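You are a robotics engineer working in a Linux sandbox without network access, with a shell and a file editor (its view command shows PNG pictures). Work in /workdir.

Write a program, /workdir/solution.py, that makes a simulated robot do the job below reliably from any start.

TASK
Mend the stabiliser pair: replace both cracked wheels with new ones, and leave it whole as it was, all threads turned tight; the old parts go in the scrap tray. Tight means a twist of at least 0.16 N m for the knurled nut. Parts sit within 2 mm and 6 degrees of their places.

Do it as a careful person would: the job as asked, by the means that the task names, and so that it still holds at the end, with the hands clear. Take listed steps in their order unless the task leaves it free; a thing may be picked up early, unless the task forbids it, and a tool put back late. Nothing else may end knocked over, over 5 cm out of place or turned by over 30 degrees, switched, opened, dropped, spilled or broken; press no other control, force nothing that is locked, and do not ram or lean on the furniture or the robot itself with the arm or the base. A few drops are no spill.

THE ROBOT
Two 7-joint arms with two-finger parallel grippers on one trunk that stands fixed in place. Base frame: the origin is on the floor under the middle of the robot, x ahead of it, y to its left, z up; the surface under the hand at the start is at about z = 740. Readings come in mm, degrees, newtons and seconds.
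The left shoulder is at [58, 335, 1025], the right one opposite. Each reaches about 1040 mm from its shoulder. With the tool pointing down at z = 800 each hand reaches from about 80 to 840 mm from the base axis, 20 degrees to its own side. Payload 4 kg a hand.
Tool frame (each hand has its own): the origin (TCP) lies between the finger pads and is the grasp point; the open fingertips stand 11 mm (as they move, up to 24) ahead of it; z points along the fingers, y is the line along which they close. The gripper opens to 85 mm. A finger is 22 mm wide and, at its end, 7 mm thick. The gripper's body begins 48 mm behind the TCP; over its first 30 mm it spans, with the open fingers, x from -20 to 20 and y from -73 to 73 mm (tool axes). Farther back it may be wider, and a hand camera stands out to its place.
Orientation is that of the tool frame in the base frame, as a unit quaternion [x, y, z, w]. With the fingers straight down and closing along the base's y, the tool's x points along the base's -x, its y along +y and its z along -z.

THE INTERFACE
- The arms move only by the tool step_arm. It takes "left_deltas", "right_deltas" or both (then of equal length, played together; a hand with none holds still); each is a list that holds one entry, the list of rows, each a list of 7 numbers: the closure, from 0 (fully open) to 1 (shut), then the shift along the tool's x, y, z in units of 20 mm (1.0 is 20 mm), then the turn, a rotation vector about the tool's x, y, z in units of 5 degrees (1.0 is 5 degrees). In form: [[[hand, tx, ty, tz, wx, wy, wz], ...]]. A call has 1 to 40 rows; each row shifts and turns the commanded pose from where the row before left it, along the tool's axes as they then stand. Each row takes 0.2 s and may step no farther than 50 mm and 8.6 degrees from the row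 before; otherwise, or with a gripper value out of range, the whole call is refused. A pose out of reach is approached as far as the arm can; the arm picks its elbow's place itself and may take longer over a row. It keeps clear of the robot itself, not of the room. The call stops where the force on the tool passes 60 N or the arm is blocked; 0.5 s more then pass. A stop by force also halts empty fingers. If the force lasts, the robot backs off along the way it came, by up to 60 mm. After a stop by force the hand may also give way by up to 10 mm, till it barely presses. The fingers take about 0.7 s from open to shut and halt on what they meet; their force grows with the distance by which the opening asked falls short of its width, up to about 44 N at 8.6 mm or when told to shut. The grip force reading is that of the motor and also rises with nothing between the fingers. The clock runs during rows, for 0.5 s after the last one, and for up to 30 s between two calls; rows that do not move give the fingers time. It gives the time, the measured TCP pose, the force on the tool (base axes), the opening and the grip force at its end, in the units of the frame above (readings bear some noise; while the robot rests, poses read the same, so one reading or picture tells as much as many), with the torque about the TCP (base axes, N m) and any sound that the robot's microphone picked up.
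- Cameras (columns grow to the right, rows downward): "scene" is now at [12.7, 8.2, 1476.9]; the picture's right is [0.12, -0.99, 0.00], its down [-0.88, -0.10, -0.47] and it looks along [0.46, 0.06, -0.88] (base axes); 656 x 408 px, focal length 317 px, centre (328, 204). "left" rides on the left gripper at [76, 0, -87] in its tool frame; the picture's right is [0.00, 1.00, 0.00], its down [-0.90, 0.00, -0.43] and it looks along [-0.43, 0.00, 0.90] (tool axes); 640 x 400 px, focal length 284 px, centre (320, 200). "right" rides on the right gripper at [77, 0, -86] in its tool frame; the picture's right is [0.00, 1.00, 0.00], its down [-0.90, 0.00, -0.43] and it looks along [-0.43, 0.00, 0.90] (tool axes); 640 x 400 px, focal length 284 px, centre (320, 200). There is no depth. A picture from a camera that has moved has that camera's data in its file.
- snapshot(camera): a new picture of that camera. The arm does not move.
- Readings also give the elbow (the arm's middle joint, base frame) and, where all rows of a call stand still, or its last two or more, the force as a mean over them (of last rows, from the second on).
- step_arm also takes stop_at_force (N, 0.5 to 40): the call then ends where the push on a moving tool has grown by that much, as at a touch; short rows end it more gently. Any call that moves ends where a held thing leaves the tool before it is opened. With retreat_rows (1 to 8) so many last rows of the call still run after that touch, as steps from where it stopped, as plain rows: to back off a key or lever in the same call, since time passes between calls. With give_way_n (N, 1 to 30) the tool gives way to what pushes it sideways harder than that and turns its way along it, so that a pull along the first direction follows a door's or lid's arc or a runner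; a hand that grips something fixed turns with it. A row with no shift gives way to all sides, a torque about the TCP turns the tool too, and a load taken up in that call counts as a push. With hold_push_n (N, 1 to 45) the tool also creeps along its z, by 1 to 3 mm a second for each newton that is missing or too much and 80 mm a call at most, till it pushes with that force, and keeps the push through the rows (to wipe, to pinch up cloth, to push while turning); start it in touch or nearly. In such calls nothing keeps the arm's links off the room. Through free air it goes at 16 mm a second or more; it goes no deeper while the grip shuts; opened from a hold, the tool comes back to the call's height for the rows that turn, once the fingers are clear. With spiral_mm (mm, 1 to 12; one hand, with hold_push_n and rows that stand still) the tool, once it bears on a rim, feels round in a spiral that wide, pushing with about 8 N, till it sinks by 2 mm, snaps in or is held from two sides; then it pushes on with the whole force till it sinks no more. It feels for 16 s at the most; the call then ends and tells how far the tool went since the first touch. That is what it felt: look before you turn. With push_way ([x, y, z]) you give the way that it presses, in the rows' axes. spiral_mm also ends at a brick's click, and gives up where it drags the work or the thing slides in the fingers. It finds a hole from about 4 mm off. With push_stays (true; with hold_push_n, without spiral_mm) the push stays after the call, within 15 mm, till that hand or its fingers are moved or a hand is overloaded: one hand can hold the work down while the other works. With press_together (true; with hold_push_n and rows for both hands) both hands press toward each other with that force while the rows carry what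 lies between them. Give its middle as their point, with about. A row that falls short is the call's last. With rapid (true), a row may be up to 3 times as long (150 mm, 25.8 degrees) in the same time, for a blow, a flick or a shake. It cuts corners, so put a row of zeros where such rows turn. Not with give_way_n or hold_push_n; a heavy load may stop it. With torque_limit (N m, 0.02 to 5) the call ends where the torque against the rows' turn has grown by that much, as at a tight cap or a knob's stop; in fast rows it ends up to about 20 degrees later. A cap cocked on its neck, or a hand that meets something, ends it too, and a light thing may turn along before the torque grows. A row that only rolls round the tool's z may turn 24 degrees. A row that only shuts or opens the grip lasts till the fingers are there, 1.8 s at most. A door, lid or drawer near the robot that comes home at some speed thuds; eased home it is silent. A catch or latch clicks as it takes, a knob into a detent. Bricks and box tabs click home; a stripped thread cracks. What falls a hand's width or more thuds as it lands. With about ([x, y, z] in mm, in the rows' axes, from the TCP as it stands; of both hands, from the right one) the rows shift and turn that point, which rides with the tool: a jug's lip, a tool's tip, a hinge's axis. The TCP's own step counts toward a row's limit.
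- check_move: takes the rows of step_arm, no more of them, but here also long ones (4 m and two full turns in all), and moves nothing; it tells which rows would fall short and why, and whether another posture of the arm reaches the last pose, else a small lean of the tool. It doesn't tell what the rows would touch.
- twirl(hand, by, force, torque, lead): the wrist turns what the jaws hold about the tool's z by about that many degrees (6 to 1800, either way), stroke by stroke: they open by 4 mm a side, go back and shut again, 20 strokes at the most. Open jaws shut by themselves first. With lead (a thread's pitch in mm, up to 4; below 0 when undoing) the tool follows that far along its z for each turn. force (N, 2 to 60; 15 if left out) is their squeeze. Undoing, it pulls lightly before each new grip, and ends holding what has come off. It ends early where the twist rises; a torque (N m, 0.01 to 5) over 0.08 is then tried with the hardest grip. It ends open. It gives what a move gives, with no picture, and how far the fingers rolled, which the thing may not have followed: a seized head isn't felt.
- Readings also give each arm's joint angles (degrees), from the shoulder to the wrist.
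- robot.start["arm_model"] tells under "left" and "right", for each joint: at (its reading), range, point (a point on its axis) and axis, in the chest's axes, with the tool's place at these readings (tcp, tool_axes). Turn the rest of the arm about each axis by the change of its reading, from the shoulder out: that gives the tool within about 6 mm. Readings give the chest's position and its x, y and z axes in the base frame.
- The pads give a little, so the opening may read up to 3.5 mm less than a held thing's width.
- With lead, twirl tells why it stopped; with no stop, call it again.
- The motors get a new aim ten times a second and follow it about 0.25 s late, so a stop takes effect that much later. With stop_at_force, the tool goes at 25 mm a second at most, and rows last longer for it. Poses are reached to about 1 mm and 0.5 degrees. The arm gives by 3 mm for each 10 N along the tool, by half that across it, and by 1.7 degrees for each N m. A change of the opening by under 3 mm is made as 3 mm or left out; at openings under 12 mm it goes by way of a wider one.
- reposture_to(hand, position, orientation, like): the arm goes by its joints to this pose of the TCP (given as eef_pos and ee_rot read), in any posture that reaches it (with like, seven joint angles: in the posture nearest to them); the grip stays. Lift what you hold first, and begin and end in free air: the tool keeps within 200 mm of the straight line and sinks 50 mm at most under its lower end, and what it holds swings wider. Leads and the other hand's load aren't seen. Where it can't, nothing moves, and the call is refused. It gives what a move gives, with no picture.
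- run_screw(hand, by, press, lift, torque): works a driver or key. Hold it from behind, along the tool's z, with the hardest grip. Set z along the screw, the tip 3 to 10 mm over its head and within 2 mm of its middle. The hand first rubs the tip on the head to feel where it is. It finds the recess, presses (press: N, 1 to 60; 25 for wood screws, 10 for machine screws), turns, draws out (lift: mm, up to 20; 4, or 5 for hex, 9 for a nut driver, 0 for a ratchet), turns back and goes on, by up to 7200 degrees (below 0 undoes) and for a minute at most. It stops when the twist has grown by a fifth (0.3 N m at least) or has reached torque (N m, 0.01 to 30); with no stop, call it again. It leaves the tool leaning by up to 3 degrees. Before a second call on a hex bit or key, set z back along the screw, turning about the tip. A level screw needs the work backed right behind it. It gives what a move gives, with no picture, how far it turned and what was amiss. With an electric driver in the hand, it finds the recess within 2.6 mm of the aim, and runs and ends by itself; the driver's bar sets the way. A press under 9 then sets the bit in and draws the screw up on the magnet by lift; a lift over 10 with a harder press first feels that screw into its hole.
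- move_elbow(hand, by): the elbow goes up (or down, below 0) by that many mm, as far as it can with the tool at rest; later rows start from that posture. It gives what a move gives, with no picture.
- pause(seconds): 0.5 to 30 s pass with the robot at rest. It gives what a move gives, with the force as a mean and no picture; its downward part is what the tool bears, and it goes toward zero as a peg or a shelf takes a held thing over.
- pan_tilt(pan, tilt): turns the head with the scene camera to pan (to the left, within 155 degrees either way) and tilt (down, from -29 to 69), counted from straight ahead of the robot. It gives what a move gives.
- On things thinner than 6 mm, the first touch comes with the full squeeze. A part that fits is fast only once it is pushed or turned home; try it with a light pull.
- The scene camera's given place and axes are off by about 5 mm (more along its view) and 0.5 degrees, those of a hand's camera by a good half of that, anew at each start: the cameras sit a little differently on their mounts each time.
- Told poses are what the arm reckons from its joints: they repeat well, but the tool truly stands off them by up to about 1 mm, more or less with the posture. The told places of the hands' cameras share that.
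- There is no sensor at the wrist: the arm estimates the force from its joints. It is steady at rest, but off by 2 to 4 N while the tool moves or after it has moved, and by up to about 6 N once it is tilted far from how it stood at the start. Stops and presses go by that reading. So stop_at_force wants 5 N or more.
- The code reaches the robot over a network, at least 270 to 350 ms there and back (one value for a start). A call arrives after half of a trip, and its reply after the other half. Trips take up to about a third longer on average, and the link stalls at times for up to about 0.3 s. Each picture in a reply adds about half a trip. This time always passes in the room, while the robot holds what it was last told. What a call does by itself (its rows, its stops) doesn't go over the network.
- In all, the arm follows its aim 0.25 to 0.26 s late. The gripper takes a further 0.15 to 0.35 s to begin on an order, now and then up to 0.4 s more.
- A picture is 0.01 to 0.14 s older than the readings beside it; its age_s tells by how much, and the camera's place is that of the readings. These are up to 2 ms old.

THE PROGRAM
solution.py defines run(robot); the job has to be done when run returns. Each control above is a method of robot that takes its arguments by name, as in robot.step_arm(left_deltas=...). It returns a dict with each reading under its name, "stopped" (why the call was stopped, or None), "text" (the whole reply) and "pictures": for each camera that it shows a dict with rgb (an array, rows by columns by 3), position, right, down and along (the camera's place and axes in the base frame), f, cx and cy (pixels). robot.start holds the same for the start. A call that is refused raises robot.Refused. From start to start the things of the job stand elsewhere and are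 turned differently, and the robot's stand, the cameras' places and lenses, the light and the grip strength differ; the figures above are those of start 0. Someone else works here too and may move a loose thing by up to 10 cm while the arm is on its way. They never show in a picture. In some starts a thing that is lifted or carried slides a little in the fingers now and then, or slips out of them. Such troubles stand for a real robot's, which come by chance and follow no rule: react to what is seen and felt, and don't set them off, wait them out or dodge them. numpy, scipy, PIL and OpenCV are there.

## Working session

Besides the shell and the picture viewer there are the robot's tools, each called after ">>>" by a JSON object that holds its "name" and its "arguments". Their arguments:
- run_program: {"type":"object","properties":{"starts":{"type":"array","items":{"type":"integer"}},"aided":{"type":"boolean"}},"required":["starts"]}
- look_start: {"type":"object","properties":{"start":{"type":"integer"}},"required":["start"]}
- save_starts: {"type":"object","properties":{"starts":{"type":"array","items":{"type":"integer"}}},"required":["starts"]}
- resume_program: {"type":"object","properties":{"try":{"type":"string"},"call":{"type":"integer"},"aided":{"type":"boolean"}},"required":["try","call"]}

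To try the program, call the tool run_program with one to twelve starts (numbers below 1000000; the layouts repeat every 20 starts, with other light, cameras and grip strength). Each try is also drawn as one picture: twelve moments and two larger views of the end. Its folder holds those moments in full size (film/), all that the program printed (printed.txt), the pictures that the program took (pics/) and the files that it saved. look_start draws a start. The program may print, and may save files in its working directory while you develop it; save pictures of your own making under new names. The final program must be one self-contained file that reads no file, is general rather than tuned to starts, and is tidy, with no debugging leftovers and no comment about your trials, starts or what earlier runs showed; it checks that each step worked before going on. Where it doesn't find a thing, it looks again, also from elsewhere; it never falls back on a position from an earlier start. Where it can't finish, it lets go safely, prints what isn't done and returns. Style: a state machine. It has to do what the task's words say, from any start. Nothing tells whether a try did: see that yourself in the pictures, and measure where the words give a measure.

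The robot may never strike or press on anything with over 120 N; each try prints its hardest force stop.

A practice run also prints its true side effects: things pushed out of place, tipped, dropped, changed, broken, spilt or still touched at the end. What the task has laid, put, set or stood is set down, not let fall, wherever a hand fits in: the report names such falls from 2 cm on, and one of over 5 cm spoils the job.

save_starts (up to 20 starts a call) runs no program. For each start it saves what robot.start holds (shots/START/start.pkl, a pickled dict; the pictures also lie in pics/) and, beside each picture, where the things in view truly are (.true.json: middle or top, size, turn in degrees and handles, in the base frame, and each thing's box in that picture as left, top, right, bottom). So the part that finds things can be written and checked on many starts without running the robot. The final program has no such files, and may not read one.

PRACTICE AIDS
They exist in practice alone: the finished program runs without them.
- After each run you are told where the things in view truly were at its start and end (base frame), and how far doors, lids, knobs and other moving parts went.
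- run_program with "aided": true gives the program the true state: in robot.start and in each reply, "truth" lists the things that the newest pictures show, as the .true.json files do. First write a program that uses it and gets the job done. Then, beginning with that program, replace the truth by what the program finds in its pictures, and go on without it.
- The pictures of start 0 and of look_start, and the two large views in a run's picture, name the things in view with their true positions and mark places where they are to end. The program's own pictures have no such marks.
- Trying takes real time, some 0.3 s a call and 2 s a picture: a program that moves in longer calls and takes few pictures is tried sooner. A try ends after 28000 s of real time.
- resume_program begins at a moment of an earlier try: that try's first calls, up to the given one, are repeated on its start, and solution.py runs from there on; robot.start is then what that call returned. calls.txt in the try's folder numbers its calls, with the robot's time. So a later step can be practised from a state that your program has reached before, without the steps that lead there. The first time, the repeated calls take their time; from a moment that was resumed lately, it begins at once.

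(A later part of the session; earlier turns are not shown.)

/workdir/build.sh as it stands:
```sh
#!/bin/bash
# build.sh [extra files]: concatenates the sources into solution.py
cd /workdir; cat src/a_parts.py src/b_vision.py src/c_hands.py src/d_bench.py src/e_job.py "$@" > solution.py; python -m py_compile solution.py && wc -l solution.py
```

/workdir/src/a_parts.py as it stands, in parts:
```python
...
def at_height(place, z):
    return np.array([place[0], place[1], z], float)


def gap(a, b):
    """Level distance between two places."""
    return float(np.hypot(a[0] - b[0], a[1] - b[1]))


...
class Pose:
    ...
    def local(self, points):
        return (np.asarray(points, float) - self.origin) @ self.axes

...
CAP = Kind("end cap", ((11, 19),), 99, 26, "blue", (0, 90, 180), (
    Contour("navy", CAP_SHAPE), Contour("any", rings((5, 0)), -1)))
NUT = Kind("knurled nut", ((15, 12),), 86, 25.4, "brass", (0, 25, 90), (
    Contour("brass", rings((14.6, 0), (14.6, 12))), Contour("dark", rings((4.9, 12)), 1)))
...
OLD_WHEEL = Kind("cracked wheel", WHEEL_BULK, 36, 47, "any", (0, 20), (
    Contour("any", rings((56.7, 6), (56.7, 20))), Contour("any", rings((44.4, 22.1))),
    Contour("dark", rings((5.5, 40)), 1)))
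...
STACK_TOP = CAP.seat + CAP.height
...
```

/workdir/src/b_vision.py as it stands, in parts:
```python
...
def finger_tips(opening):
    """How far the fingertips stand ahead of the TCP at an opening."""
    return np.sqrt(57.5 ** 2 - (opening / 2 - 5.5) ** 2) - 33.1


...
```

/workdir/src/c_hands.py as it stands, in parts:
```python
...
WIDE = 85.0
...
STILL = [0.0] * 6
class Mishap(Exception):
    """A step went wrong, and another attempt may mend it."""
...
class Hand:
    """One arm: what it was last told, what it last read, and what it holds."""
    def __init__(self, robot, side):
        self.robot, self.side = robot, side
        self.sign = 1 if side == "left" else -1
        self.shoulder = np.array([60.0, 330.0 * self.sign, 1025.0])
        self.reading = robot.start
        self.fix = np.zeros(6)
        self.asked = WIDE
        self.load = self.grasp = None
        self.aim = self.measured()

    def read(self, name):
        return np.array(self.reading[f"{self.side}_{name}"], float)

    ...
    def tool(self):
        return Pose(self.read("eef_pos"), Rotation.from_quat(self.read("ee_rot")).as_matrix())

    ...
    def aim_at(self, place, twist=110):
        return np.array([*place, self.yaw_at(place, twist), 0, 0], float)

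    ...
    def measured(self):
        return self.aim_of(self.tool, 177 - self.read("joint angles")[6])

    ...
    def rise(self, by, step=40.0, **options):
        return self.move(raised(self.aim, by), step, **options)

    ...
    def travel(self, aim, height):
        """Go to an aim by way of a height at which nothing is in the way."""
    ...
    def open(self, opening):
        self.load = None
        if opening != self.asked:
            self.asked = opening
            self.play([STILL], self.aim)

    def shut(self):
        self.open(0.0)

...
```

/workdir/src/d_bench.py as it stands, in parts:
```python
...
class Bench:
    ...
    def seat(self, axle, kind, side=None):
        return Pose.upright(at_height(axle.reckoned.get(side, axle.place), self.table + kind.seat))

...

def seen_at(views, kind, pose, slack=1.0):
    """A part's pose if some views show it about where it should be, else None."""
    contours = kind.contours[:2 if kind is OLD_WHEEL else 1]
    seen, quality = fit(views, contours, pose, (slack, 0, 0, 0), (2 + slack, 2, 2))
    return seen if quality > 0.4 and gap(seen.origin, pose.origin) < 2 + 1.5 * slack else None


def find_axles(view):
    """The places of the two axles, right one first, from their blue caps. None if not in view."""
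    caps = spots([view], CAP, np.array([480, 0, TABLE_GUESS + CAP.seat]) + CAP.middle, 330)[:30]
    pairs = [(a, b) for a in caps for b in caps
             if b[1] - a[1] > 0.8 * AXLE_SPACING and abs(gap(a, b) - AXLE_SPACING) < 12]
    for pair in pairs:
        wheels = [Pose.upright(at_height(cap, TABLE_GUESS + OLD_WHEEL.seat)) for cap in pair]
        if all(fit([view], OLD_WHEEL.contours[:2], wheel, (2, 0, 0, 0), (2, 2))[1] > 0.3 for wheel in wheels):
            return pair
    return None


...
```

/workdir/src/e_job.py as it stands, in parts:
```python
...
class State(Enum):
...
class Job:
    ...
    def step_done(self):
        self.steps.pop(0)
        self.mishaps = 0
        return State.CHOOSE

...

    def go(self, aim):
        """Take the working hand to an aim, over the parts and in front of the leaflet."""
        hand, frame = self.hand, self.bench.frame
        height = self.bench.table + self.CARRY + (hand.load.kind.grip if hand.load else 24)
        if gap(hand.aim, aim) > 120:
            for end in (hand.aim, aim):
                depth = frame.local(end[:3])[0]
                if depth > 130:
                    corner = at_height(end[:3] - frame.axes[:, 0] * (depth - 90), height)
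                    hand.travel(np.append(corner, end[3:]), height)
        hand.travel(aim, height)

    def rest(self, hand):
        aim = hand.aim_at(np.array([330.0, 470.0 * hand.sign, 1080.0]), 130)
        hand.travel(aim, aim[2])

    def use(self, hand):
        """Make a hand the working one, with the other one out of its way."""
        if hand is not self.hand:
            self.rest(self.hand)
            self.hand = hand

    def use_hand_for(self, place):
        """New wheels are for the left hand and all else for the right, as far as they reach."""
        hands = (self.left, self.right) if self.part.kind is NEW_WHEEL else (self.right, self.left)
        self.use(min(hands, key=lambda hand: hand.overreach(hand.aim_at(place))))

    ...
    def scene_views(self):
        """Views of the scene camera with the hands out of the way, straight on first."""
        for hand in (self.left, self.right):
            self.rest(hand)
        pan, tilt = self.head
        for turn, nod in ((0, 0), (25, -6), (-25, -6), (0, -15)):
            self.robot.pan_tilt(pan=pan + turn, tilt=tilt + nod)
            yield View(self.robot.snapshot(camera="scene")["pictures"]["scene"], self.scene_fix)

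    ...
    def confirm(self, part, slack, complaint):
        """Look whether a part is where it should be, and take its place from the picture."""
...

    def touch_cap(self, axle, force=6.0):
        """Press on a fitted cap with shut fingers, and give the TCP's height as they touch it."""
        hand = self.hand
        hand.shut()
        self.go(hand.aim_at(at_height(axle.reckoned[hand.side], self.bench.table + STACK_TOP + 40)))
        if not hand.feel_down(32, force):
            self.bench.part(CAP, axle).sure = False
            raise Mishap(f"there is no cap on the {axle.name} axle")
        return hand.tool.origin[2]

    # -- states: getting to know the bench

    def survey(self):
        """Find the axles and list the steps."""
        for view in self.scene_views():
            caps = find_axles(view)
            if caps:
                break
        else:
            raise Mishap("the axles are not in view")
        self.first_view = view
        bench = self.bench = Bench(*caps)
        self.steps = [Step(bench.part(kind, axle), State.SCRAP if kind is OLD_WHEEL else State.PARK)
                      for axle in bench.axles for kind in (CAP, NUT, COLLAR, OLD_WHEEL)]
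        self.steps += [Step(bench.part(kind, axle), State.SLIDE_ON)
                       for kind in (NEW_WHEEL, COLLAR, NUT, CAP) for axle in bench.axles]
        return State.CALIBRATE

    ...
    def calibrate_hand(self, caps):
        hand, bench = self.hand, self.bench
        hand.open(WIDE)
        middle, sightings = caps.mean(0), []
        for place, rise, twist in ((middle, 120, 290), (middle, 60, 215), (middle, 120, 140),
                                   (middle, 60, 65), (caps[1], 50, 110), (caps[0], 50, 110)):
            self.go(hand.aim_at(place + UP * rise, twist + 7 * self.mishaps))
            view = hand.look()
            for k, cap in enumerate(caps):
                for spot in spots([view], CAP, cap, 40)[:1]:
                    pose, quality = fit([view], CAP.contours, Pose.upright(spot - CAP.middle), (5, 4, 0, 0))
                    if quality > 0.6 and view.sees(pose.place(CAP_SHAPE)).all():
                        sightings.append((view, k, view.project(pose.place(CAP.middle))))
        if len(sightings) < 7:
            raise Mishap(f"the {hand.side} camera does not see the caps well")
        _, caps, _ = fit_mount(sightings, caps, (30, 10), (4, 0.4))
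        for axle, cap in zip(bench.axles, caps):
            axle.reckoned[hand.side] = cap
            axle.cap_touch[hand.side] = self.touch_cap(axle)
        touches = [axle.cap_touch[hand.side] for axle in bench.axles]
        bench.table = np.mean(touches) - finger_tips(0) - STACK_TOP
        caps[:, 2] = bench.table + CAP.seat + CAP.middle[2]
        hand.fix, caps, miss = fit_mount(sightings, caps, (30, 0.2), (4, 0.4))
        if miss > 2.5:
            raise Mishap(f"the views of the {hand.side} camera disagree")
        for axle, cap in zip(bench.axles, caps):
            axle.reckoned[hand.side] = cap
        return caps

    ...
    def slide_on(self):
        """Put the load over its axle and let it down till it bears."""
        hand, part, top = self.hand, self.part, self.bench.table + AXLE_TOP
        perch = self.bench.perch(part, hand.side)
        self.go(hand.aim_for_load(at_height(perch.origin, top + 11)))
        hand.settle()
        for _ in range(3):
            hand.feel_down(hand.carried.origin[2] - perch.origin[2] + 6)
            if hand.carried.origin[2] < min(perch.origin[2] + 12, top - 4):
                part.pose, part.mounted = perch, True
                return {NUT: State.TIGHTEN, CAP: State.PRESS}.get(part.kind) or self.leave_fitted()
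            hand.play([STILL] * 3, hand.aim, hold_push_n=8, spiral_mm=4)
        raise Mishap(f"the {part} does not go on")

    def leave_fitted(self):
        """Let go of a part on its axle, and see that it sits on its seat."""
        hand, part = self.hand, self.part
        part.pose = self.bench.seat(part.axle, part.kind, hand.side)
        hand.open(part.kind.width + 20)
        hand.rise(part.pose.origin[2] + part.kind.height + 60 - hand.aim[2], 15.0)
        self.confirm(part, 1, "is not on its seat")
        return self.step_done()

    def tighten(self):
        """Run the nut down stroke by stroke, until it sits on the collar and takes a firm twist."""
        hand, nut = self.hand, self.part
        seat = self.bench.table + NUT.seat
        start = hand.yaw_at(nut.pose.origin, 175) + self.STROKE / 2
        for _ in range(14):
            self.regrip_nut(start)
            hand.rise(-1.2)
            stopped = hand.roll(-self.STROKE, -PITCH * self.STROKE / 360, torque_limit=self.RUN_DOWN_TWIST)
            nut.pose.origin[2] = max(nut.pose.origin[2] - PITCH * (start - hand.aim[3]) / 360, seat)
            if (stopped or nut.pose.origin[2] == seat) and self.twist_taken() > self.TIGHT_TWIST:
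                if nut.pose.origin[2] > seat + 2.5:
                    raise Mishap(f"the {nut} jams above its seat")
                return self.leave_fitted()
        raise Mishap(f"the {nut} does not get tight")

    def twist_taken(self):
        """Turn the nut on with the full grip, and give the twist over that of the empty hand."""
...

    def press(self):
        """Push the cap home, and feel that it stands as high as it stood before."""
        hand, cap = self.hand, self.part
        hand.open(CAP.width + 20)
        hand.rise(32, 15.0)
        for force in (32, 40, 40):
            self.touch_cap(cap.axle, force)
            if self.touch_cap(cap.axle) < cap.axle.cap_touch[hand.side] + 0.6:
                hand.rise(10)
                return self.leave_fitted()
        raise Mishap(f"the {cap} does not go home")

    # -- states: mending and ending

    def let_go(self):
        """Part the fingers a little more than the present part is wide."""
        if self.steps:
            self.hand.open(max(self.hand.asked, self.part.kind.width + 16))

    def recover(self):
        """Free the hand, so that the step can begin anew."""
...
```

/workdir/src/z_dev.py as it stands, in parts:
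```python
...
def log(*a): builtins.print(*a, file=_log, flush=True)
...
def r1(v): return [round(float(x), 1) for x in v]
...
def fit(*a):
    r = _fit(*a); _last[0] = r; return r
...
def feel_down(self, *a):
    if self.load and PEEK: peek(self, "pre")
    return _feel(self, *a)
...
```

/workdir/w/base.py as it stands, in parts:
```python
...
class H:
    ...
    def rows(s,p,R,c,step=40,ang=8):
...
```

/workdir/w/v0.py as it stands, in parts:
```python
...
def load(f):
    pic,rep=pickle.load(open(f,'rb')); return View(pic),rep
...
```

```bash
cd /workdir && python - <<'EOF'
p='src/d_bench.py'; s=open(p).read()
a=s.index('def seen_at('); b=s.index('def find_axles(')
s=s[:a]+'''def seen_at(views, kind, pose, slack=1.0):
    """A part's pose if some views show it about where it should be, else None."""
    contours, least = (kind.contours[:2], 0.4) if kind is OLD_WHEEL else (kind.contours[:1], 0.28)
    seen, quality = fit(views, contours, pose, (slack, 0, 0, 0), (2 + slack, 2, 2))
    return seen if quality > least and gap(seen.origin, pose.origin) < 2.5 + 1.5 * slack else None


'''+s[b:]
open(p,'w').write(s)
p='src/e_job.py'; s=open(p).read()
a=s.index('    def go(self, aim):'); b=s.index('    def use_hand_for(')
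s=s[:a]+'''    def go(self, aim):
        """Take the working hand to an aim, over the parts and in front of the leaflet."""
        hand, frame = self.hand, self.bench.frame
        height = self.bench.table + self.CARRY + (hand.load.kind.grip if hand.load else 24)
        if gap(hand.aim, aim) > 120:
            for end in (hand.aim, aim):
                depth = frame.local(end[:3])[0]
                if depth > 130:
                    corner = at_height(end[:3] - frame.axes[:, 0] * (depth - 90), height)
                    hand.travel(np.append(corner, end[3:]), height)
        hand.travel(aim, height)

    def rest(self):
        """Take the working hand to its side, high above the table."""
        if self.bench:
            self.go(self.hand.home)

    def use(self, hand):
        """Make a hand the working one, with the other one out of its way."""
        if hand is not self.hand:
            self.rest()
            self.hand = hand

'''+s[b:]
s=s.replace('''        for hand in (self.left, self.right):
            self.rest(hand)
        pan, tilt = self.head''','''        self.rest()
        pan, tilt = self.head''')
s=s.replace('''        """Find the axles and list the steps."""
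''','''        """Find the axles and list the steps."""
        for hand in (self.left, self.right):
            hand.travel(hand.home, hand.home[2])
''')
s=s.replace("self.rest(self.hand)","self.rest()")
a=s.index('    def touch_cap('); b=s.index('    # -- states: getting to know')
s=s[:a]+'''    def touch_cap(self, axle, force=6.0):
        """Push on a fitted cap with shut fingers. Gives the TCP's height at the end."""
        hand = self.hand
        hand.shut()
        self.go(hand.aim_at(at_height(axle.reckoned[hand.side], self.bench.table + STACK_TOP + 40)))
        hand.feel_down(28 + 0.6 * force, force)
        return hand.tool.origin[2]

'''+s[b:]
s=s.replace('''        touches = [axle.cap_touch[hand.side] for axle in bench.axles]
''','''        touches = [axle.cap_touch[hand.side] for axle in bench.axles]
        if np.ptp(touches) > 2 or abs(touches[0] - finger_tips(0) - STACK_TOP - bench.table) > 12:
            raise Mishap(f"the {hand.side} hand does not feel the caps where they show")
''')
s=s.replace('''                return {NUT: State.TIGHTEN, CAP: State.PRESS}.get(part.kind) or self.leave_fitted()
            hand.play([STILL] * 3, hand.aim, hold_push_n=8, spiral_mm=4)
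        raise Mishap(f"the {part} does not go on")

    def leave_fitted(self):
        """Let go of a part on its axle, and see that it sits on its seat."""
        hand, part = self.hand, self.part
        part.pose = self.bench.seat(part.axle, part.kind, hand.side)
        hand.open(part.kind.width + 20)
        hand.rise(part.pose.origin[2] + part.kind.height + 60 - hand.aim[2], 15.0)
        self.confirm(part, 1, "is not on its seat")
        return self.step_done()
''','''                break
            hand.play([STILL] * 3, hand.aim, hold_push_n=8, spiral_mm=4)
        else:
            raise Mishap(f"the {part} does not go on")
        part.pose, part.mounted = perch, True
        if part.kind is NUT:
            return State.TIGHTEN
        hand.open(part.kind.width + 20)
        if part.kind is CAP:
            return State.PRESS
        hand.rise(60, 15.0)
        self.confirm(part, 1, "is not on its seat")
        return self.step_done()
''')
s=s.replace('''                part.pose, part.mounted = perch, True
                break''','''                break''')
s=s.replace('''            if (stopped or nut.pose.origin[2] == seat) and self.twist_taken() > self.TIGHT_TWIST:
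                if nut.pose.origin[2] > seat + 2.5:
                    raise Mishap(f"the {nut} jams above its seat")
                return self.leave_fitted()
''','''            if (stopped or nut.pose.origin[2] == seat) and all(
                    self.twist_taken() > self.TIGHT_TWIST for _ in range(2)):
                if nut.pose.origin[2] > seat + 2.5:
                    raise Mishap(f"the {nut} jams above its seat")
                nut.pose.origin[2] = seat
                return self.step_done()
''')
a=s.index('    def press(self):'); b=s.index('    # -- states: mending')
s=s[:a]+'''    def press(self):
        """Push the cap home, and feel that it stands as high as it stood before."""
        hand, cap = self.hand, self.part
        hand.rise(32, 15.0)
        for force in (32, 40, 40):
            self.touch_cap(cap.axle, force)
            proud = self.touch_cap(cap.axle) - cap.axle.cap_touch[hand.side]
            if proud < -3:
                cap.sure = False
                raise Mishap(f"the {cap} is not on it")
            if proud < 0.6:
                cap.pose = self.bench.seat(cap.axle, CAP, hand.side)
                return self.step_done()
        raise Mishap(f"the {cap} does not go home")

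'''+s[b:]
open(p,'w').write(s)
p='src/c_hands.py'; s=open(p).read()
s=s.replace('''        self.aim = self.measured()

    def read(''','''        self.aim = self.measured()
        self.home = self.aim_at(np.array([330.0, 470.0 * self.sign, 1080.0]), 130)

    def read(''',1)
open(p,'w').write(s)
EOF
grep -n "leave_fitted\|rest(" src/e_job.py
cat > src/z_drop.py <<'EOF'

# forced drops in mid-carry
_play = Hand.play
DROPS = {}
def play(self, rows, end, **options):
    job = JOB
    if self.load and not self.load.mounted and not options and job.steps and gap(self.aim, end) > 40 and job.state != "finish":
        key = str(job.step); DROPS.setdefault(key, RNG.random() < (0.35 if self.load.kind.radius > 30 else 0.6))
        if DROPS[key]:
            DROPS[key] = False
            k = int(RNG.integers(0, len(rows))); c = 1 - (self.load.kind.width + 8) / WIDE
            sent = [[1.0 if i < k - 1 else c, *map(float, r)] for i, r in enumerate(rows[:k + 2])]
            self.reading = self.robot.step_arm(**{f"{self.side}_deltas": [sent]})
            self.aim = self.measured(); log("    DROP", self.load.kind.name, "near", r1(self.aim[:3]))
            return _play(self, [STILL], self.aim)
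    return _play(self, rows, end, **options)
Hand.play = play
PEEK = False
EOF
./build.sh src/z_dev.py src/z_drop.py
```

```text
107:    def rest(self):
115:            self.rest()
134:        self.rest()
526:        self.rest()
1438 solution.py
```

>>> {"name": "run_program", "arguments": {"starts": [9,10,12,15,16,17,18,19], "aided": true}}

```text
start 9: the program ran to its end; ended at 1600 s after 802 calls; force stops 0; side effects: none; picture: runs/013_start9/film.png
truly, at the start (base frame, mm): new red wheel middle [502.0, 398.0, 760.0], turned 91.0 degrees; axle collar middle [595.0, 85.0, 821.0], turned -90.0 degrees; new red wheel middle [701.0, 314.0, 760.0], turned 113.0 degrees; axle collar middle [595.0, -85.0, 821.0], turned -90.0 degrees; knurled nut middle [595.0, 85.0, 832.0], turned -90.0 degrees; end cap middle [595.0, 85.0, 848.0], turned -90.0 degrees; knurled nut middle [595.0, -85.0, 832.0], turned -90.0 degrees; end cap middle [595.0, -85.0, 848.0], turned -90.0 degrees; cracked wheel middle [595.0, 85.0, 796.0], turned -90.0 degrees; cracked wheel middle [595.0, -85.0, 796.0], turned -90.0 degrees; scrap tray top [582.0, -329.0, 744.0], turned -75.0 degrees; scrap tray middle [582.0, -329.0, 758.0], turned -75.0 degrees
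truly, at the end (base frame, mm): 
end t 1599.5 calls 802 left 8

start 10: the program ran to its end; ended at 221 s after 126 calls; force stops 0; side effects: none; picture: runs/013_start10/film.png
truly, at the start (base frame, mm): new red wheel middle [374.0, 376.0, 760.0], turned 44.0 degrees; axle collar middle [445.0, 85.0, 821.0], turned -90.0 degrees; new red wheel middle [563.0, 301.0, 760.0], turned -7.0 degrees; axle collar middle [445.0, -85.0, 821.0], turned -90.0 degrees; knurled nut middle [445.0, 85.0, 832.0], turned -90.0 degrees; end cap middle [445.0, 85.0, 848.0], turned -90.0 degrees; knurled nut middle [445.0, -85.0, 832.0], turned -90.0 degrees; end cap middle [445.0, -85.0, 848.0], turned -90.0 degrees; cracked wheel middle [445.0, 85.0, 796.0], turned -90.0 degrees; cracked wheel middle [445.0, -85.0, 796.0], turned -90.0 degrees; scrap tray top [577.0, -328.0, 744.0], turned -90.0 degrees; scrap tray middle [577.0, -328.0, 758.0], turned -90.0 degrees
truly, at the end (base frame, mm): new red wheel middle [374.0, 376.0, 760.0], turned 44.0 degrees; axle collar middle [445.0, 85.0, 821.0], turned -90.0 degrees; new red wheel middle [563.0, 301.0, 760.0], turned -7.0 degrees; axle collar middle [445.0, -85.0, 821.0], turned -90.0 degrees; knurled nut middle [445.0, 85.0, 832.0], turned -90.0 degrees; end cap middle [445.0, 85.0, 848.0], turned -90.0 degrees; knurled nut middle [445.0, -85.0, 832.0], turned -90.0 degrees; end cap middle [261.0, -268.0, 751.0], turned 138.0 degrees; cracked wheel middle [445.0, 85.0, 796.0], turned -90.0 degrees; cracked wheel middle [445.0, -85.0, 796.0], turned -90.0 degrees; scrap tray top [577.0, -328.0, 744.0], turned -90.0 degrees; scrap tray middle [577.0, -328.0, 758.0], turned -90.0 degrees
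end t 220.8 calls 126 left 16

start 12: the program ran to its end; ended at 414 s after 202 calls; force stops 0; side effects: none; picture: runs/013_start12/film.png
truly, at the start (base frame, mm): new red wheel middle [333.0, 203.0, 760.0], turned 55.0 degrees; axle collar middle [445.0, 35.0, 821.0], turned -90.0 degrees; new red wheel middle [623.0, 345.0, 760.0], turned 9.0 degrees; axle collar middle [445.0, -135.0, 821.0], turned -90.0 degrees; knurled nut middle [445.0, 35.0, 832.0], turned -90.0 degrees; end cap middle [445.0, 35.0, 848.0], turned -90.0 degrees; knurled nut middle [445.0, -135.0, 832.0], turned -90.0 degrees; end cap middle [445.0, -135.0, 848.0], turned -90.0 degrees; cracked wheel middle [445.0, 35.0, 796.0], turned -90.0 degrees; cracked wheel middle [445.0, -135.0, 796.0], turned -90.0 degrees; scrap tray top [432.0, -358.0, 744.0], turned -104.0 degrees; scrap tray middle [432.0, -358.0, 758.0], turned -104.0 degrees; leaflet middle [808.0, -36.0, 873.0], turned -90.0 degrees
truly, at the end (base frame, mm): new red wheel middle [333.0, 203.0, 760.0], turned 55.0 degrees; axle collar middle [445.0, 35.0, 821.0], turned -90.0 degrees; new red wheel middle [623.0, 345.0, 760.0], turned 9.0 degrees; axle collar middle [332.0, -112.0, 745.0], turned 102.0 degrees; knurled nut middle [445.0, 35.0, 832.0], turned -90.0 degrees; end cap middle [445.0, 35.0, 848.0], turned -90.0 degrees; knurled nut middle [321.0, -188.0, 746.0], turned 24.0 degrees; end cap middle [321.0, -134.0, 750.0], turned 97.0 degrees; cracked wheel middle [445.0, 35.0, 796.0], turned -90.0 degrees; cracked wheel middle [445.0, -135.0, 796.0], turned -90.0 degrees; scrap tray top [432.0, -358.0, 744.0], turned -104.0 degrees; scrap tray middle [432.0, -358.0, 758.0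], turned -104.0 degrees
end t 413.3 calls 202 left 14

start 15: the program ran to its end; ended at 1630 s after 758 calls; force stops 0; side effects: none; picture: runs/013_start15/film.png
truly, at the start (base frame, mm): new red wheel middle [279.0, 217.0, 760.0], turned 117.0 degrees; axle collar middle [395.0, 35.0, 821.0], turned -90.0 degrees; new red wheel middle [477.0, 307.0, 760.0], turned -49.0 degrees; axle collar middle [395.0, -135.0, 821.0], turned -90.0 degrees; knurled nut middle [395.0, 35.0, 832.0], turned -90.0 degrees; end cap middle [395.0, 35.0, 848.0], turned -90.0 degrees; knurled nut middle [395.0, -135.0, 832.0], turned -90.0 degrees; end cap middle [395.0, -135.0, 848.0], turned -90.0 degrees; cracked wheel middle [395.0, 35.0, 796.0], turned -90.0 degrees; cracked wheel middle [395.0, -135.0, 796.0], turned -90.0 degrees; scrap tray top [452.0, -357.0, 744.0], turned -103.0 degrees; scrap tray middle [452.0, -357.0, 758.0], turned -103.0 degrees; leaflet middle [747.0, 77.0, 873.0], turned -85.0 degrees
truly, at the end (base frame, mm): new red wheel middle [395.0, 35.0, 796.0], turned 96.0 degrees; axle collar middle [395.0, 35.0, 821.0], turned -81.0 degrees; new red wheel middle [395.0, -135.0, 796.0], turned -85.0 degrees; knurled nut middle [274.0, 39.0, 746.0], turned 8.0 degrees; end cap middle [395.0, 150.0, 749.0], turned -85.0 degrees; knurled nut middle [395.0, -135.0, 832.0], turned 129.0 degrees; end cap middle [274.0, -140.0, 749.0], turned -98.0 degrees; cracked wheel middle [387.0, -340.0, 764.0], turned -149.0 degrees; cracked wheel middle [518.0, -369.0, 764.0], turned -129.0 degrees; scrap tray top [452.0, -357.0, 744.0], turned -103.0 degrees; scrap tray middle [452.0, -357.0, 758.0], turned -103.0 degrees
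end t 1629.7 calls 758 left 4

start 16: the program ran to its end; ended at 535 s after 252 calls; force stops 0; side effects: none; picture: runs/013_start16/film.png
truly, at the start (base frame, mm): new red wheel middle [433.0, 309.0, 760.0], turned -75.0 degrees; axle collar middle [445.0, 85.0, 821.0], turned -90.0 degrees; new red wheel middle [614.0, 283.0, 760.0], turned 175.0 degrees; axle collar middle [445.0, -85.0, 821.0], turned -90.0 degrees; knurled nut middle [445.0, 85.0, 832.0], turned -90.0 degrees; end cap middle [445.0, 85.0, 848.0], turned -90.0 degrees; knurled nut middle [445.0, -85.0, 832.0], turned -90.0 degrees; end cap middle [445.0, -85.0, 848.0], turned -90.0 degrees; cracked wheel middle [445.0, 85.0, 796.0], turned -90.0 degrees; cracked wheel middle [445.0, -85.0, 796.0], turned -90.0 degrees; scrap tray top [473.0, -351.0, 744.0], turned -94.0 degrees; scrap tray middle [473.0, -351.0, 758.0], turned -94.0 degrees
truly, at the end (base frame, mm): new red wheel middle [433.0, 309.0, 760.0], turned -75.0 degrees; axle collar middle [445.0, 85.0, 821.0], turned -90.0 degrees; new red wheel middle [614.0, 283.0, 760.0], turned 175.0 degrees; axle collar middle [463.0, -208.0, 753.0], turned 0.0 degrees; knurled nut middle [445.0, 85.0, 832.0], turned -90.0 degrees; end cap middle [445.0, 85.0, 848.0], turned -90.0 degrees; knurled nut middle [324.0, -79.0, 746.0], turned 28.0 degrees; end cap middle [446.0, -190.0, 749.0], turned -135.0 degrees; cracked wheel middle [445.0, 85.0, 796.0], turned -90.0 degrees; cracked wheel middle [445.0, -85.0, 796.0], turned -90.0 degrees; scrap tray top [563.0, -326.0, 744.0], turned -102.0 degrees; scrap tray middle [563.0, -326.0, 758.0], turned -102.0 degrees
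end t 535.0 calls 252 left 14

start 17: the program ran to its end; ended at 1018 s after 435 calls; force stops 0; side effects: none; picture: runs/013_start17/film.png
truly, at the start (base frame, mm): new red wheel middle [516.0, 308.0, 760.0], turned -127.0 degrees; axle collar middle [445.0, 135.0, 821.0], turned -90.0 degrees; new red wheel middle [517.0, 497.0, 760.0], turned -160.0 degrees; axle collar middle [445.0, -35.0, 821.0], turned -90.0 degrees; knurled nut middle [445.0, 135.0, 832.0], turned -90.0 degrees; end cap middle [445.0, 135.0, 848.0], turned -90.0 degrees; knurled nut middle [445.0, -35.0, 832.0], turned -90.0 degrees; end cap middle [445.0, -35.0, 848.0], turned -90.0 degrees; cracked wheel middle [445.0, 135.0, 796.0], turned -90.0 degrees; cracked wheel middle [445.0, -35.0, 796.0], turned -90.0 degrees; scrap tray top [483.0, -331.0, 744.0], turned -72.0 degrees; scrap tray middle [483.0, -331.0, 758.0], turned -72.0 degrees
truly, at the end (base frame, mm): new red wheel middle [586.0, 300.0, 760.0], turned -127.0 degrees; axle collar middle [432.0, 162.0, 799.0], turned 150.0 degrees; new red wheel middle [517.0, 497.0, 760.0], turned -160.0 degrees; axle collar middle [505.0, -150.0, 745.0], turned -178.0 degrees; knurled nut middle [323.0, 139.0, 746.0], turned -71.0 degrees; end cap middle [446.0, 240.0, 749.0], turned -114.0 degrees; knurled nut middle [324.0, -42.0, 746.0], turned 7.0 degrees; end cap middle [444.0, -142.0, 749.0], turned 97.0 degrees; cracked wheel middle [445.0, 134.0, 796.0], turned -98.0 degrees; cracked wheel middle [550.0, -310.0, 764.0], turned -122.0 degrees; scrap tray top [483.0, -331.0, 744.0], turned -72.0 degrees; scrap tray middle [483.0, -331.0, 758.0], turned -72.0 degrees
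end t 1017.5 calls 435 left 10

start 18: the program ran to its end; ended at 602 s after 315 calls; force stops 0; side effects: none; picture: runs/013_start18/film.png
truly, at the start (base frame, mm): new red wheel middle [450.0, 331.0, 760.0], turned -80.0 degrees; axle collar middle [395.0, 35.0, 821.0], turned -90.0 degrees; new red wheel middle [547.0, 173.0, 760.0], turned -160.0 degrees; axle collar middle [395.0, -135.0, 821.0], turned -90.0 degrees; knurled nut middle [395.0, 35.0, 832.0], turned -90.0 degrees; end cap middle [395.0, 35.0, 848.0], turned -90.0 degrees; knurled nut middle [395.0, -135.0, 832.0], turned -90.0 degrees; end cap middle [395.0, -135.0, 848.0], turned -90.0 degrees; cracked wheel middle [395.0, 35.0, 796.0], turned -90.0 degrees; cracked wheel middle [395.0, -135.0, 796.0], turned -90.0 degrees; scrap tray top [459.0, -374.0, 744.0], turned -63.0 degrees; scrap tray middle [459.0, -374.0, 758.0], turned -63.0 degrees; leaflet middle [767.0, 90.0, 873.0], turned -88.0 degrees
truly, at the end (base frame, mm): new red wheel middle [450.0, 331.0, 760.0], turned -80.0 degrees; axle collar middle [395.0, 35.0, 821.0], turned -90.0 degrees; new red wheel middle [547.0, 173.0, 760.0], turned -160.0 degrees; axle collar middle [335.0, -251.0, 745.0], turned -90.0 degrees; knurled nut middle [395.0, 35.0, 832.0], turned -90.0 degrees; end cap middle [214.0, 5.0, 750.0], turned 152.0 degrees; knurled nut middle [273.0, -131.0, 746.0], turned -1.0 degrees; end cap middle [395.0, -251.0, 749.0], turned -11.0 degrees; cracked wheel middle [395.0, 35.0, 796.0], turned -90.0 degrees; cracked wheel middle [518.0, -342.0, 764.0], turned -126.0 degrees
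end t 602.2 calls 315 left 12

start 19: the program ran to its end; ended at 790 s after 301 calls; force stops 0; side effects: none; picture: runs/013_start19/film.png
truly, at the start (base frame, mm): new red wheel middle [377.0, 400.0, 760.0], turned 25.0 degrees; axle collar middle [445.0, 135.0, 821.0], turned -90.0 degrees; new red wheel middle [571.0, 476.0, 760.0], turned -140.0 degrees; axle collar middle [445.0, -35.0, 821.0], turned -90.0 degrees; knurled nut middle [445.0, 135.0, 832.0], turned -90.0 degrees; end cap middle [445.0, 135.0, 848.0], turned -90.0 degrees; knurled nut middle [445.0, -35.0, 832.0], turned -90.0 degrees; end cap middle [445.0, -35.0, 848.0], turned -90.0 degrees; cracked wheel middle [445.0, 135.0, 796.0], turned -90.0 degrees; cracked wheel middle [445.0, -35.0, 796.0], turned -90.0 degrees; scrap tray top [469.0, -217.0, 744.0], turned -89.0 degrees; scrap tray middle [469.0, -217.0, 758.0], turned -89.0 degrees
truly, at the end (base frame, mm): new red wheel middle [377.0, 400.0, 760.0], turned 25.0 degrees; axle collar middle [445.0, 135.0, 821.0], turned -90.0 degrees; new red wheel middle [571.0, 476.0, 760.0], turned -140.0 degrees; axle collar middle [384.0, 3.0, 745.0], turned -69.0 degrees; knurled nut middle [445.0, 135.0, 832.0], turned -90.0 degrees; end cap middle [445.0, 135.0, 848.0], turned -90.0 degrees; knurled nut middle [323.0, -89.0, 746.0], turned 0.0 degrees; end cap middle [324.0, -31.0, 749.0], turned -76.0 degrees; cracked wheel middle [445.0, 135.0, 796.0], turned -90.0 degrees; cracked wheel middle [445.0, -35.0, 796.0], turned -117.0 degrees; scrap tray top [469.0, -217.0, 744.0], turned -89.0 degrees; scrap tray middle [469.0, -217.0, 758.0], turned -89.0 degrees
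end t 790.0 calls 301 left 14
```

```bash
cd /workdir && cat > w/dig.sh <<'EOF'
#!/bin/bash
# dig.sh run [tail]: trouble digest
grep -E "PRINT|DROP|FOUND|NOTBARE|Error" /workdir/runs/$1/log.txt | grep -v "Not done" | grep -v "slipped out" | sed -E 's/^ +//; s/PRINT //; s/ of the (left|right) axle//; s/\.0\b//g' | cut -c1-135 | uniq -c | sed -E 's/^ +1 //' | tail -n ${2:-100}
EOF
chmod +x w/dig.sh; for s in 9 10 12 18; do echo "--- $s"; w/dig.sh 013_start$s 26; done
```

```text
--- 9
DROP knurled nut near [473.1, -81.1, 894.1]
FOUND knurled nut  at [474.1, -69.7, 753.8] tilt 90 TRUE off [0.9, 0.7, 1.2] tilt 90
DROP cracked wheel near [612.8, -160.8, 914.4]
FOUND cracked wheel  at [560.9, -205.3, 779] tilt 22 TRUE off [0.1, 0.3, 1] tilt 22
FOUND end cap mounted at [594.3, 84.2, 849.2] tilt 0 TRUE off [0.7, 0.8, -1.2] tilt 0
      6 FOUND end cap mounted at [594.7, 84.6, 849.2] tilt 0 TRUE off [0.3, 0.4, -1.2] tilt 0
FOUND end cap  at [594, 93, 850] tilt 111 TRUE off [1, -8, -2] tilt 0
DROP knurled nut near [500.9, 80.6, 894.1]
FOUND knurled nut  at [461.8, 126.1, 746.3] tilt 7
FOUND new wheel  at [700.4, 313.6, 759.7] tilt 0
     10 Slide_on: the left arm did not get where it was sent.
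--- 10
DROP end cap near [443.6, -200, 894.5]
FOUND end cap  at [252.6, -79.7, 751] tilt 106 TRUE off [0.4, -0.3, 0] tilt 90
Grip: the fingers missed the end cap.
FOUND end cap  at [252.6, -80.1, 751.2] tilt 94 TRUE off [0.4, 0.1, -0.2] tilt 90
      8 Park: the right arm did not get where it was sent.
--- 12
DROP end cap near [322.2, -130.9, 893.7]
FOUND end cap  at [340.5, -117.6, 755.3] tilt 0 TRUE off [0.5, 0.6, -6.3] tilt 180
DROP knurled nut near [340, -183, 894.2]
FOUND knurled nut  at [348.2, -194.4, 745.6] tilt 0 TRUE off [0.8, 0.4, 0.4] tilt 0
DROP axle collar near [383.2, -108.5, 893.6]
FOUND axle collar  at [420.7, -116.9, 808.3] tilt 46 TRUE off [0.3, -0.1, -1.3] tilt 134
      9 Park: the right arm did not get where it was sent.
--- 18
DROP end cap near [394.6, -185.8, 893.6]
FOUND end cap  at [440.1, -240.2, 748] tilt 8 TRUE off [-0.1, 1.2, 1] tilt 0
DROP knurled nut near [276.6, -131.1, 893]
FOUND knurled nut  at [288.6, -127.5, 745.8] tilt 0 TRUE off [0.4, 0.5, 0.2] tilt 0
FOUND axle collar mounted at [394.9, -135.9, 820.8] tilt 0 TRUE off [0.1, 0.9, 0.2] tilt 0
DROP axle collar near [349.6, -222.1, 893.9]
FOUND axle collar  at [326.1, -232.8, 745.2] tilt 50 TRUE off [-0.1, -0.2, -0.2] tilt 0
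Grip: the fingers met something by the axle collar.
FOUND axle collar  at [326, -233, 744.8] tilt 12 TRUE off [-0, -0, 0.2] tilt 0
DROP end cap near [394.3, 149.4, 892.8]
FOUND end cap  at [443.6, 133.3, 748.8] tilt 179 TRUE off [0.4, 0.7, 0.2] tilt 180
NOTBARE [394.6, 149.1, 739.8]
      9 Park: the right arm did not get where it was sent.
Finish: the right arm did not get where it was sent.
```

```bash
cd /workdir && for s in 15 16 17 19; do echo "--- $s"; w/dig.sh 013_start$s 16; done; for s in 9 10 12 18; do echo "--- $s"; grep -m1 -B2 "did not get" runs/013_start$s/log.txt | head -2 | cut -c1-400; done
```

```text
--- 15
FOUND axle collar  at [423.4, -300.6, 750.9] tilt 42
Grip: the axle collar is no longer there.
FOUND axle collar  at [327.3, -261.2, 765.5] tilt 97
Grip: the fingers met something by the axle collar.
FOUND axle collar  at [335.3, -85.8, 746] tilt 137
Grip: the fingers met something by the axle collar.
FOUND axle collar  at [336, -84.8, 746.9] tilt 28
Lift: the axle collar lay askew and is stood up first.
DROP knurled nut near [332.9, -109.3, 893.6]
FOUND knurled nut  at [306.8, -104.9, 745.8] tilt 0 TRUE off [1.2, 0.9, 0.2] tilt 180
Tighten: the fingers missed the knurled nut.
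FOUND knurled nut mounted at [394.7, -135.6, 840.8] tilt 0 TRUE off [0.3, 0.6, -8.8] tilt 180
Unscrew: the fingers missed the knurled nut.
FOUND knurled nut mounted at [394.7, -135.6, 840.8] tilt 0 TRUE off [0.3, 0.6, -8.8] tilt 180
Unscrew: the fingers missed the knurled nut.
Search: the knurled nut is nowhere in view.
--- 16
DROP axle collar near [415.8, -142.9, 893.2]
FOUND axle collar  at [372.1, -241, 746.8] tilt 12 TRUE off [-1.1, 0, -1.8] tilt 0
FOUND axle collar  at [437, -230, 760.8] tilt 100 TRUE off [146, 17, -7.8] tilt 90
Grip: the fingers met something by the axle collar.
FOUND axle collar  at [584, -212.5, 751] tilt 94 TRUE off [-1, -0.5, 2] tilt 90
Grip: the fingers met something by the axle collar.
FOUND axle collar  at [582.7, -214.8, 749.1] tilt 76 TRUE off [0.3, 1.8, 3.9] tilt 90
Grip: the fingers met something by the axle collar.
FOUND axle collar  at [517.4, -111.7, 765] tilt 44 TRUE off [65.6, -101.3, -12] tilt 90
Grip: the right arm did not get where it was sent.
Grip: the axle collar is no longer there.
FOUND axle collar  at [585, -219.4, 745.8] tilt 43 TRUE off [-2, 6.4, 7.2] tilt 90
Grip: the axle collar is no longer there.
FOUND axle collar  at [583.2, -212.2, 749.3] tilt 73 TRUE off [-0.2, -0.8, 3.7] tilt 90
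      2 Park: the right arm did not get where it was sent.
--- 17
FOUND knurled nut  at [349.6, 139.5, 745.7] tilt 0 TRUE off [0.4, 0.5, 0.3] tilt 0
DROP axle collar near [415.8, 190.7, 893.6]
FOUND axle collar  at [428.8, 159.9, 799.5] tilt 34 TRUE off [0.2, 1.1, -0.5] tilt 180
Grip: the fingers met something by the axle collar.
FOUND axle collar  at [430.4, 161.5, 802.8] tilt 35 TRUE off [1.6, 0.5, -3.8] tilt 180
Grip: the fingers missed the axle collar.
FOUND axle collar  at [517.3, 42.2, 778.2] tilt 73 TRUE off [-85.3, 119.8, 20.8] tilt 180
Grip: the axle collar is no longer there.
FOUND axle collar  at [579.3, 134.9, 810.4] tilt 39 TRUE off [-147.3, 27.1, -11.4] tilt 180
Grip: the axle collar is no longer there.
FOUND axle collar  at [546.7, 266.7, 749.9] tilt 102 TRUE off [-114.7, -104.7, 49.1] tilt 180
Grip: the fingers met something by the axle collar.
FOUND axle collar  at [534.3, 306.2, 748] tilt 85 TRUE off [-102.3, -144.2, 51] tilt 180
Grip: the axle collar is no longer there.
FOUND axle collar  at [534.2, 299.8, 750.1] tilt 96 TRUE off [-102.2, -137.8, 48.9] tilt 180
Grip: the axle collar lies so that it cannot be gripped.
--- 19
DROP axle collar near [384.6, -2.7, 893.5]
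FOUND axle collar  at [384.8, 3, 745.9] tilt 25 TRUE off [-0.8, -0, -0.9] tilt 0
Grip: the fingers met something by the axle collar.
FOUND axle collar  at [384.8, 3.3, 745.7] tilt 22 TRUE off [-0.8, -0.3, -0.7] tilt 0
Grip: the fingers met something by the axle collar.
FOUND axle collar  at [384.5, 3.1, 745.1] tilt 48 TRUE off [-0.5, -0.1, -0.1] tilt 0
Grip: the fingers met something by the axle collar.
FOUND axle collar  at [588.9, -35.7, 798.7] tilt 92 TRUE off [-204.9, 38.7, -53.7] tilt 0
Grip: the fingers met something by the axle collar.
FOUND axle collar  at [507.4, 144.9, 781.2] tilt 107 TRUE off [-62.4, -9.9, 39.8] tilt 0
Grip: the fingers met something by the axle collar.
FOUND axle collar  at [587.2, 135.4, 793.9] tilt 87 TRUE off [-142.2, -0.4, 27.1] tilt 0
Grip: the fingers met something by the axle collar.
FOUND axle collar  at [721.4, 228.1, 801.6] tilt 28 TRUE off [-276.4, -93.1, 19.4] tilt 0
      3 Grip: the left arm did not get where it was sent.
--- 9
 613 t1295 l n3 c1.00 d[0.0, 0.0, -113.0] w0  p [700.0, 313.7, 915.5] F [0.5, 0.2, -1.1] T 0.05 o 35.6 q7 48.2  
 614 t1297 l n11 c1.00 d[393.2, 104.8, -0.1] w33  p [644.2, 104.4, 916.3] F [-0.3, -0.4, -0.7] T 0.01 o 35.6 q7 41.1  ['left hand out of reach, approached as far as the arm can: row 6 (row 6: joint 1 at its end (1 is at the shoulder); short by 8.0 mm and 1.0 degrees)']
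--- 10
 115 t200 r n3 c1.00 d[-6.7, 0.0, -108.2] w0  p [252.4, -79.5, 894.2] F [0.2, -0.1, -2.6] T -0.06 o 22.0 q7 -44.2  
 116 t208 r n23 c1.00 d[121.7, 148.7, 28.9] w-98  p [350.7, -153.3, 894.1] F [-1.1, 0.6, -0.3] T -0.03 o 21.6 q7 -111.8  ['right hand out of reach, approached as far as the arm can: row 13 (row 13: joint 4 at its end (1 is at the shoulder); short by 9.0 mm and 5.0 degrees)']
--- 12
 190 t391 r n2 c1.00 d[16.1, 0.0, -48.0] w0  p [424.6, -121.0, 892.8] F [0.2, 1.7, -0.5] T 0.03 o 25.5 q7 158.1  
 191 t398 r n26 c1.00 d[4.2, -87.2, -18.7] w123  p [366.0, -95.4, 893.3] F [-0.2, 0.9, -1.1] T 0.12 o 25.5 q7 97.5  ['right hand out of reach, approached as far as the arm can: row 14 (row 14: joint 4 at its end (1 is at the shoulder); short by 4.0 mm and 3.0 degrees)']
--- 18
 286 t572 snapshot {'camera': 'right'}
 287 t574 r n3 c1.00 d[-74.5, 0.0, 43.0] w0  p [253.1, 22.1, 863.0] F [-0.2, 0.5, 3.3] T 0.09 o 22.1 q7 -175.3  ['right hand out of reach, approached as far as the arm can: row 2 (row 2: joint 6, 7 at its end (1 is at the shoulder); short by 30.0 mm and 0.0 degrees)']
```

```bash
cd /workdir && grep -m1 -B32 "Tighten: the fingers missed" runs/013_start15/log.txt | cut -c1-190 | grep -v "n1 c.... d\[-\?0\.., -\?0\.., -\?0\..\]"; echo; grep -m1 -B8 -A3 "end cap slipped" runs/013_start9/log.txt | cut -c1-220
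```

```text
== CHOOSE fit the knurled nut of the right axle t 1249.1
== SEARCH fit the knurled nut of the right axle t 1249.1
 590 t1250 r n1 c0.46 d[0.4, 0.0, -2.5] w1  p [332.9, -109.3, 895.6] F [0.2, 0.0, -0.2] T 0.03 o 46.4 q7 87.1  
 592 t1252 snapshot {'camera': 'right'}
 593 t1255 r n6 c0.00 d[0.0, 0.0, 0.0] w130  p [333.0, -108.4, 896.1] F [-0.5, -1.0, 0.4] T 0.09 o 85.3 q7 -4.1  
 594 t1255 snapshot {'camera': 'right'}
    rest knurled nut spot [308.9, -103.6, 745.8] q 0.97 at [306.7, -104.7, 747.5] tilt 5 TRUE off [1.3, 0.7, -1.5] tilt 180
    FOUND knurled nut  at [306.8, -104.9, 745.8] tilt 0 TRUE off [1.2, 0.9, 0.2] tilt 180
== CHOOSE fit the knurled nut of the right axle t 1255.3
== GRIP fit the knurled nut of the right axle t 1255.3
 595 t1263 r n26 c0.00 d[-1.4, -14.7, 4.3] w-201  p [306.6, -104.1, 891.2] F [-1.5, -1.5, 0.6] T 0.07 o 85.3 q7 154.7  
 596 t1264 r n2 c0.00 d[0.0, 0.0, 66.6] w0  p [306.6, -104.6, 824.7] F [-1.0, -0.7, 0.2] T 0.09 o 85.3 q7 160.3  
 598 t1266 snapshot {'camera': 'right'}
    SEEN grip knurled nut True q 0.97 shift [0.1, 0.3] at [306.9, -104.6, 745.8] tilt 0 TRUE off [1.1, 0.6, 0.2] tilt 180
 599 t1268 r n1 c0.41 d[-0.1, 0.3, 15.0] w0  p [307.0, -104.6, 809.2] F [-0.8, -0.4, 0.5] T 0.02 o 50.5 q7 159.1  
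 600 t1272 r n16 c0.41 d[0.0, 0.0, 45.0] w0 {'stop_at_force': 7.0} p [306.9, -104.1, 764.9] F [-0.5, -0.6, 2.1] T 0.19 o 50.5 q7 152.0  
== LIFT fit the knurled nut of the right axle t 1273.7
 602 t1275 r n2 c1.00 d[0.0, 0.0, -15.0] w0  p [307.0, -103.9, 779.7] F [-0.9, -1.8, -0.7] T 0.04 o 29.9 q7 151.0  
== SLIDE_ON fit the knurled nut of the right axle t 1275.0
 603 t1276 r n3 c1.00 d[0.0, 0.0, -113.0] w0  p [306.6, -104.9, 893.4] F [-0.8, -1.0, -0.9] T 0.21 o 29.9 q7 144.6  
 604 t1279 r n10 c1.00 d[-82.1, 24.5, 0.0] w80  p [394.2, -135.3, 892.5] F [-1.2, -1.0, 0.5] T 0.13 o 29.9 q7 89.1  
 605 t1280 r n1 c1.00 d[0.0, 0.0, 7.3] w0  p [394.6, -135.0, 884.7] F [-1.1, -1.4, -0.1] T 0.0 o 29.9 q7 89.7  
 607 t1285 r n11 c1.00 d[0.0, 0.0, 32.3] w0 {'stop_at_force': 7.0} p [394.4, -134.8, 854.5] F [-0.3, 1.4, 2.2] T 0.09 o 29.9 q7 92.2  
== TIGHTEN fit the knurled nut of the right axle t 1284.7
 609 t1288 r n4 c0.49 d[0.0, 0.0, 0.0] w-85  p [394.8, -135.6, 854.2] F [-1.3, -1.3, 0.6] T 0.07 o 43.5 q7 132.1  
 610 t1289 r n1 c0.49 d[-0.0, -0.2, -6.6] w0  p [394.6, -135.3, 860.6] F [-0.7, -0.5, -1.3] T -0.04 o 43.5 q7 132.4  
PRINT Tighten: the fingers missed the knurled nut.

 209 t442 r n1 c0.51 d[0.0, 0.0, 15.0] w0  p [594.5, 84.5, 910.0] F [2.1, -1.4, 1.9] T 0.06 o 41.6 q7 77.9  
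 210 t447 r n16 c0.51 d[0.0, 0.0, 45.0] w0 {'stop_at_force': 7.0} p [594.2, 84.7, 864.9] F [2.1, 0.5, 0.8] T 0.05 o 41.6 q7 79.9  
 211 t448 r n1 c1.00 d[0.0, 0.0, 0.0] w0  p [594.9, 85.0, 865.3] F [3.6, 1.6, 0.4] T 0.04 o 21.6 q7 79.9  
== LIFT take off the end cap of the left axle t 448.5
 212 t451 r n9 c1.00 d[0.0, 0.0, -25.0] w0  p [595.1, 85.2, 865.4] F [11.4, 8.7, -15.9] T 0.02 o 21.6 q7 79.1  
== PARK take off the end cap of the left axle t 451.1
 213 t452 r n1 c1.00 d[0.0, 0.0, -4.0] w0  p [595.1, 85.2, 865.4] F [14.9, 10.9, -17.4] T 0.04 o 22.0 q7 79.0  
 214 t454 r n4 c1.00 d[119.5, -21.2, -0.5] w-13  p [571.1, 126.4, 861.5] F [-1.3, 1.7, -6.4] T 0.03 o 0.0 q7 78.4 the arm was blocked; the command 
PRINT Park: the end cap slipped out of the fingers.
== RECOVER take off the end cap of the left axle t 453.9
 215 t456 r n1 c0.55 d[0.0, 0.0, 0.0] w0  p [576.0, 123.2, 869.6] F [2.5, 0.1, -1.6] T -0.05 o 38.0 q7 77.7  
== CHOOSE take off the end cap of the left axle t 455.6
```

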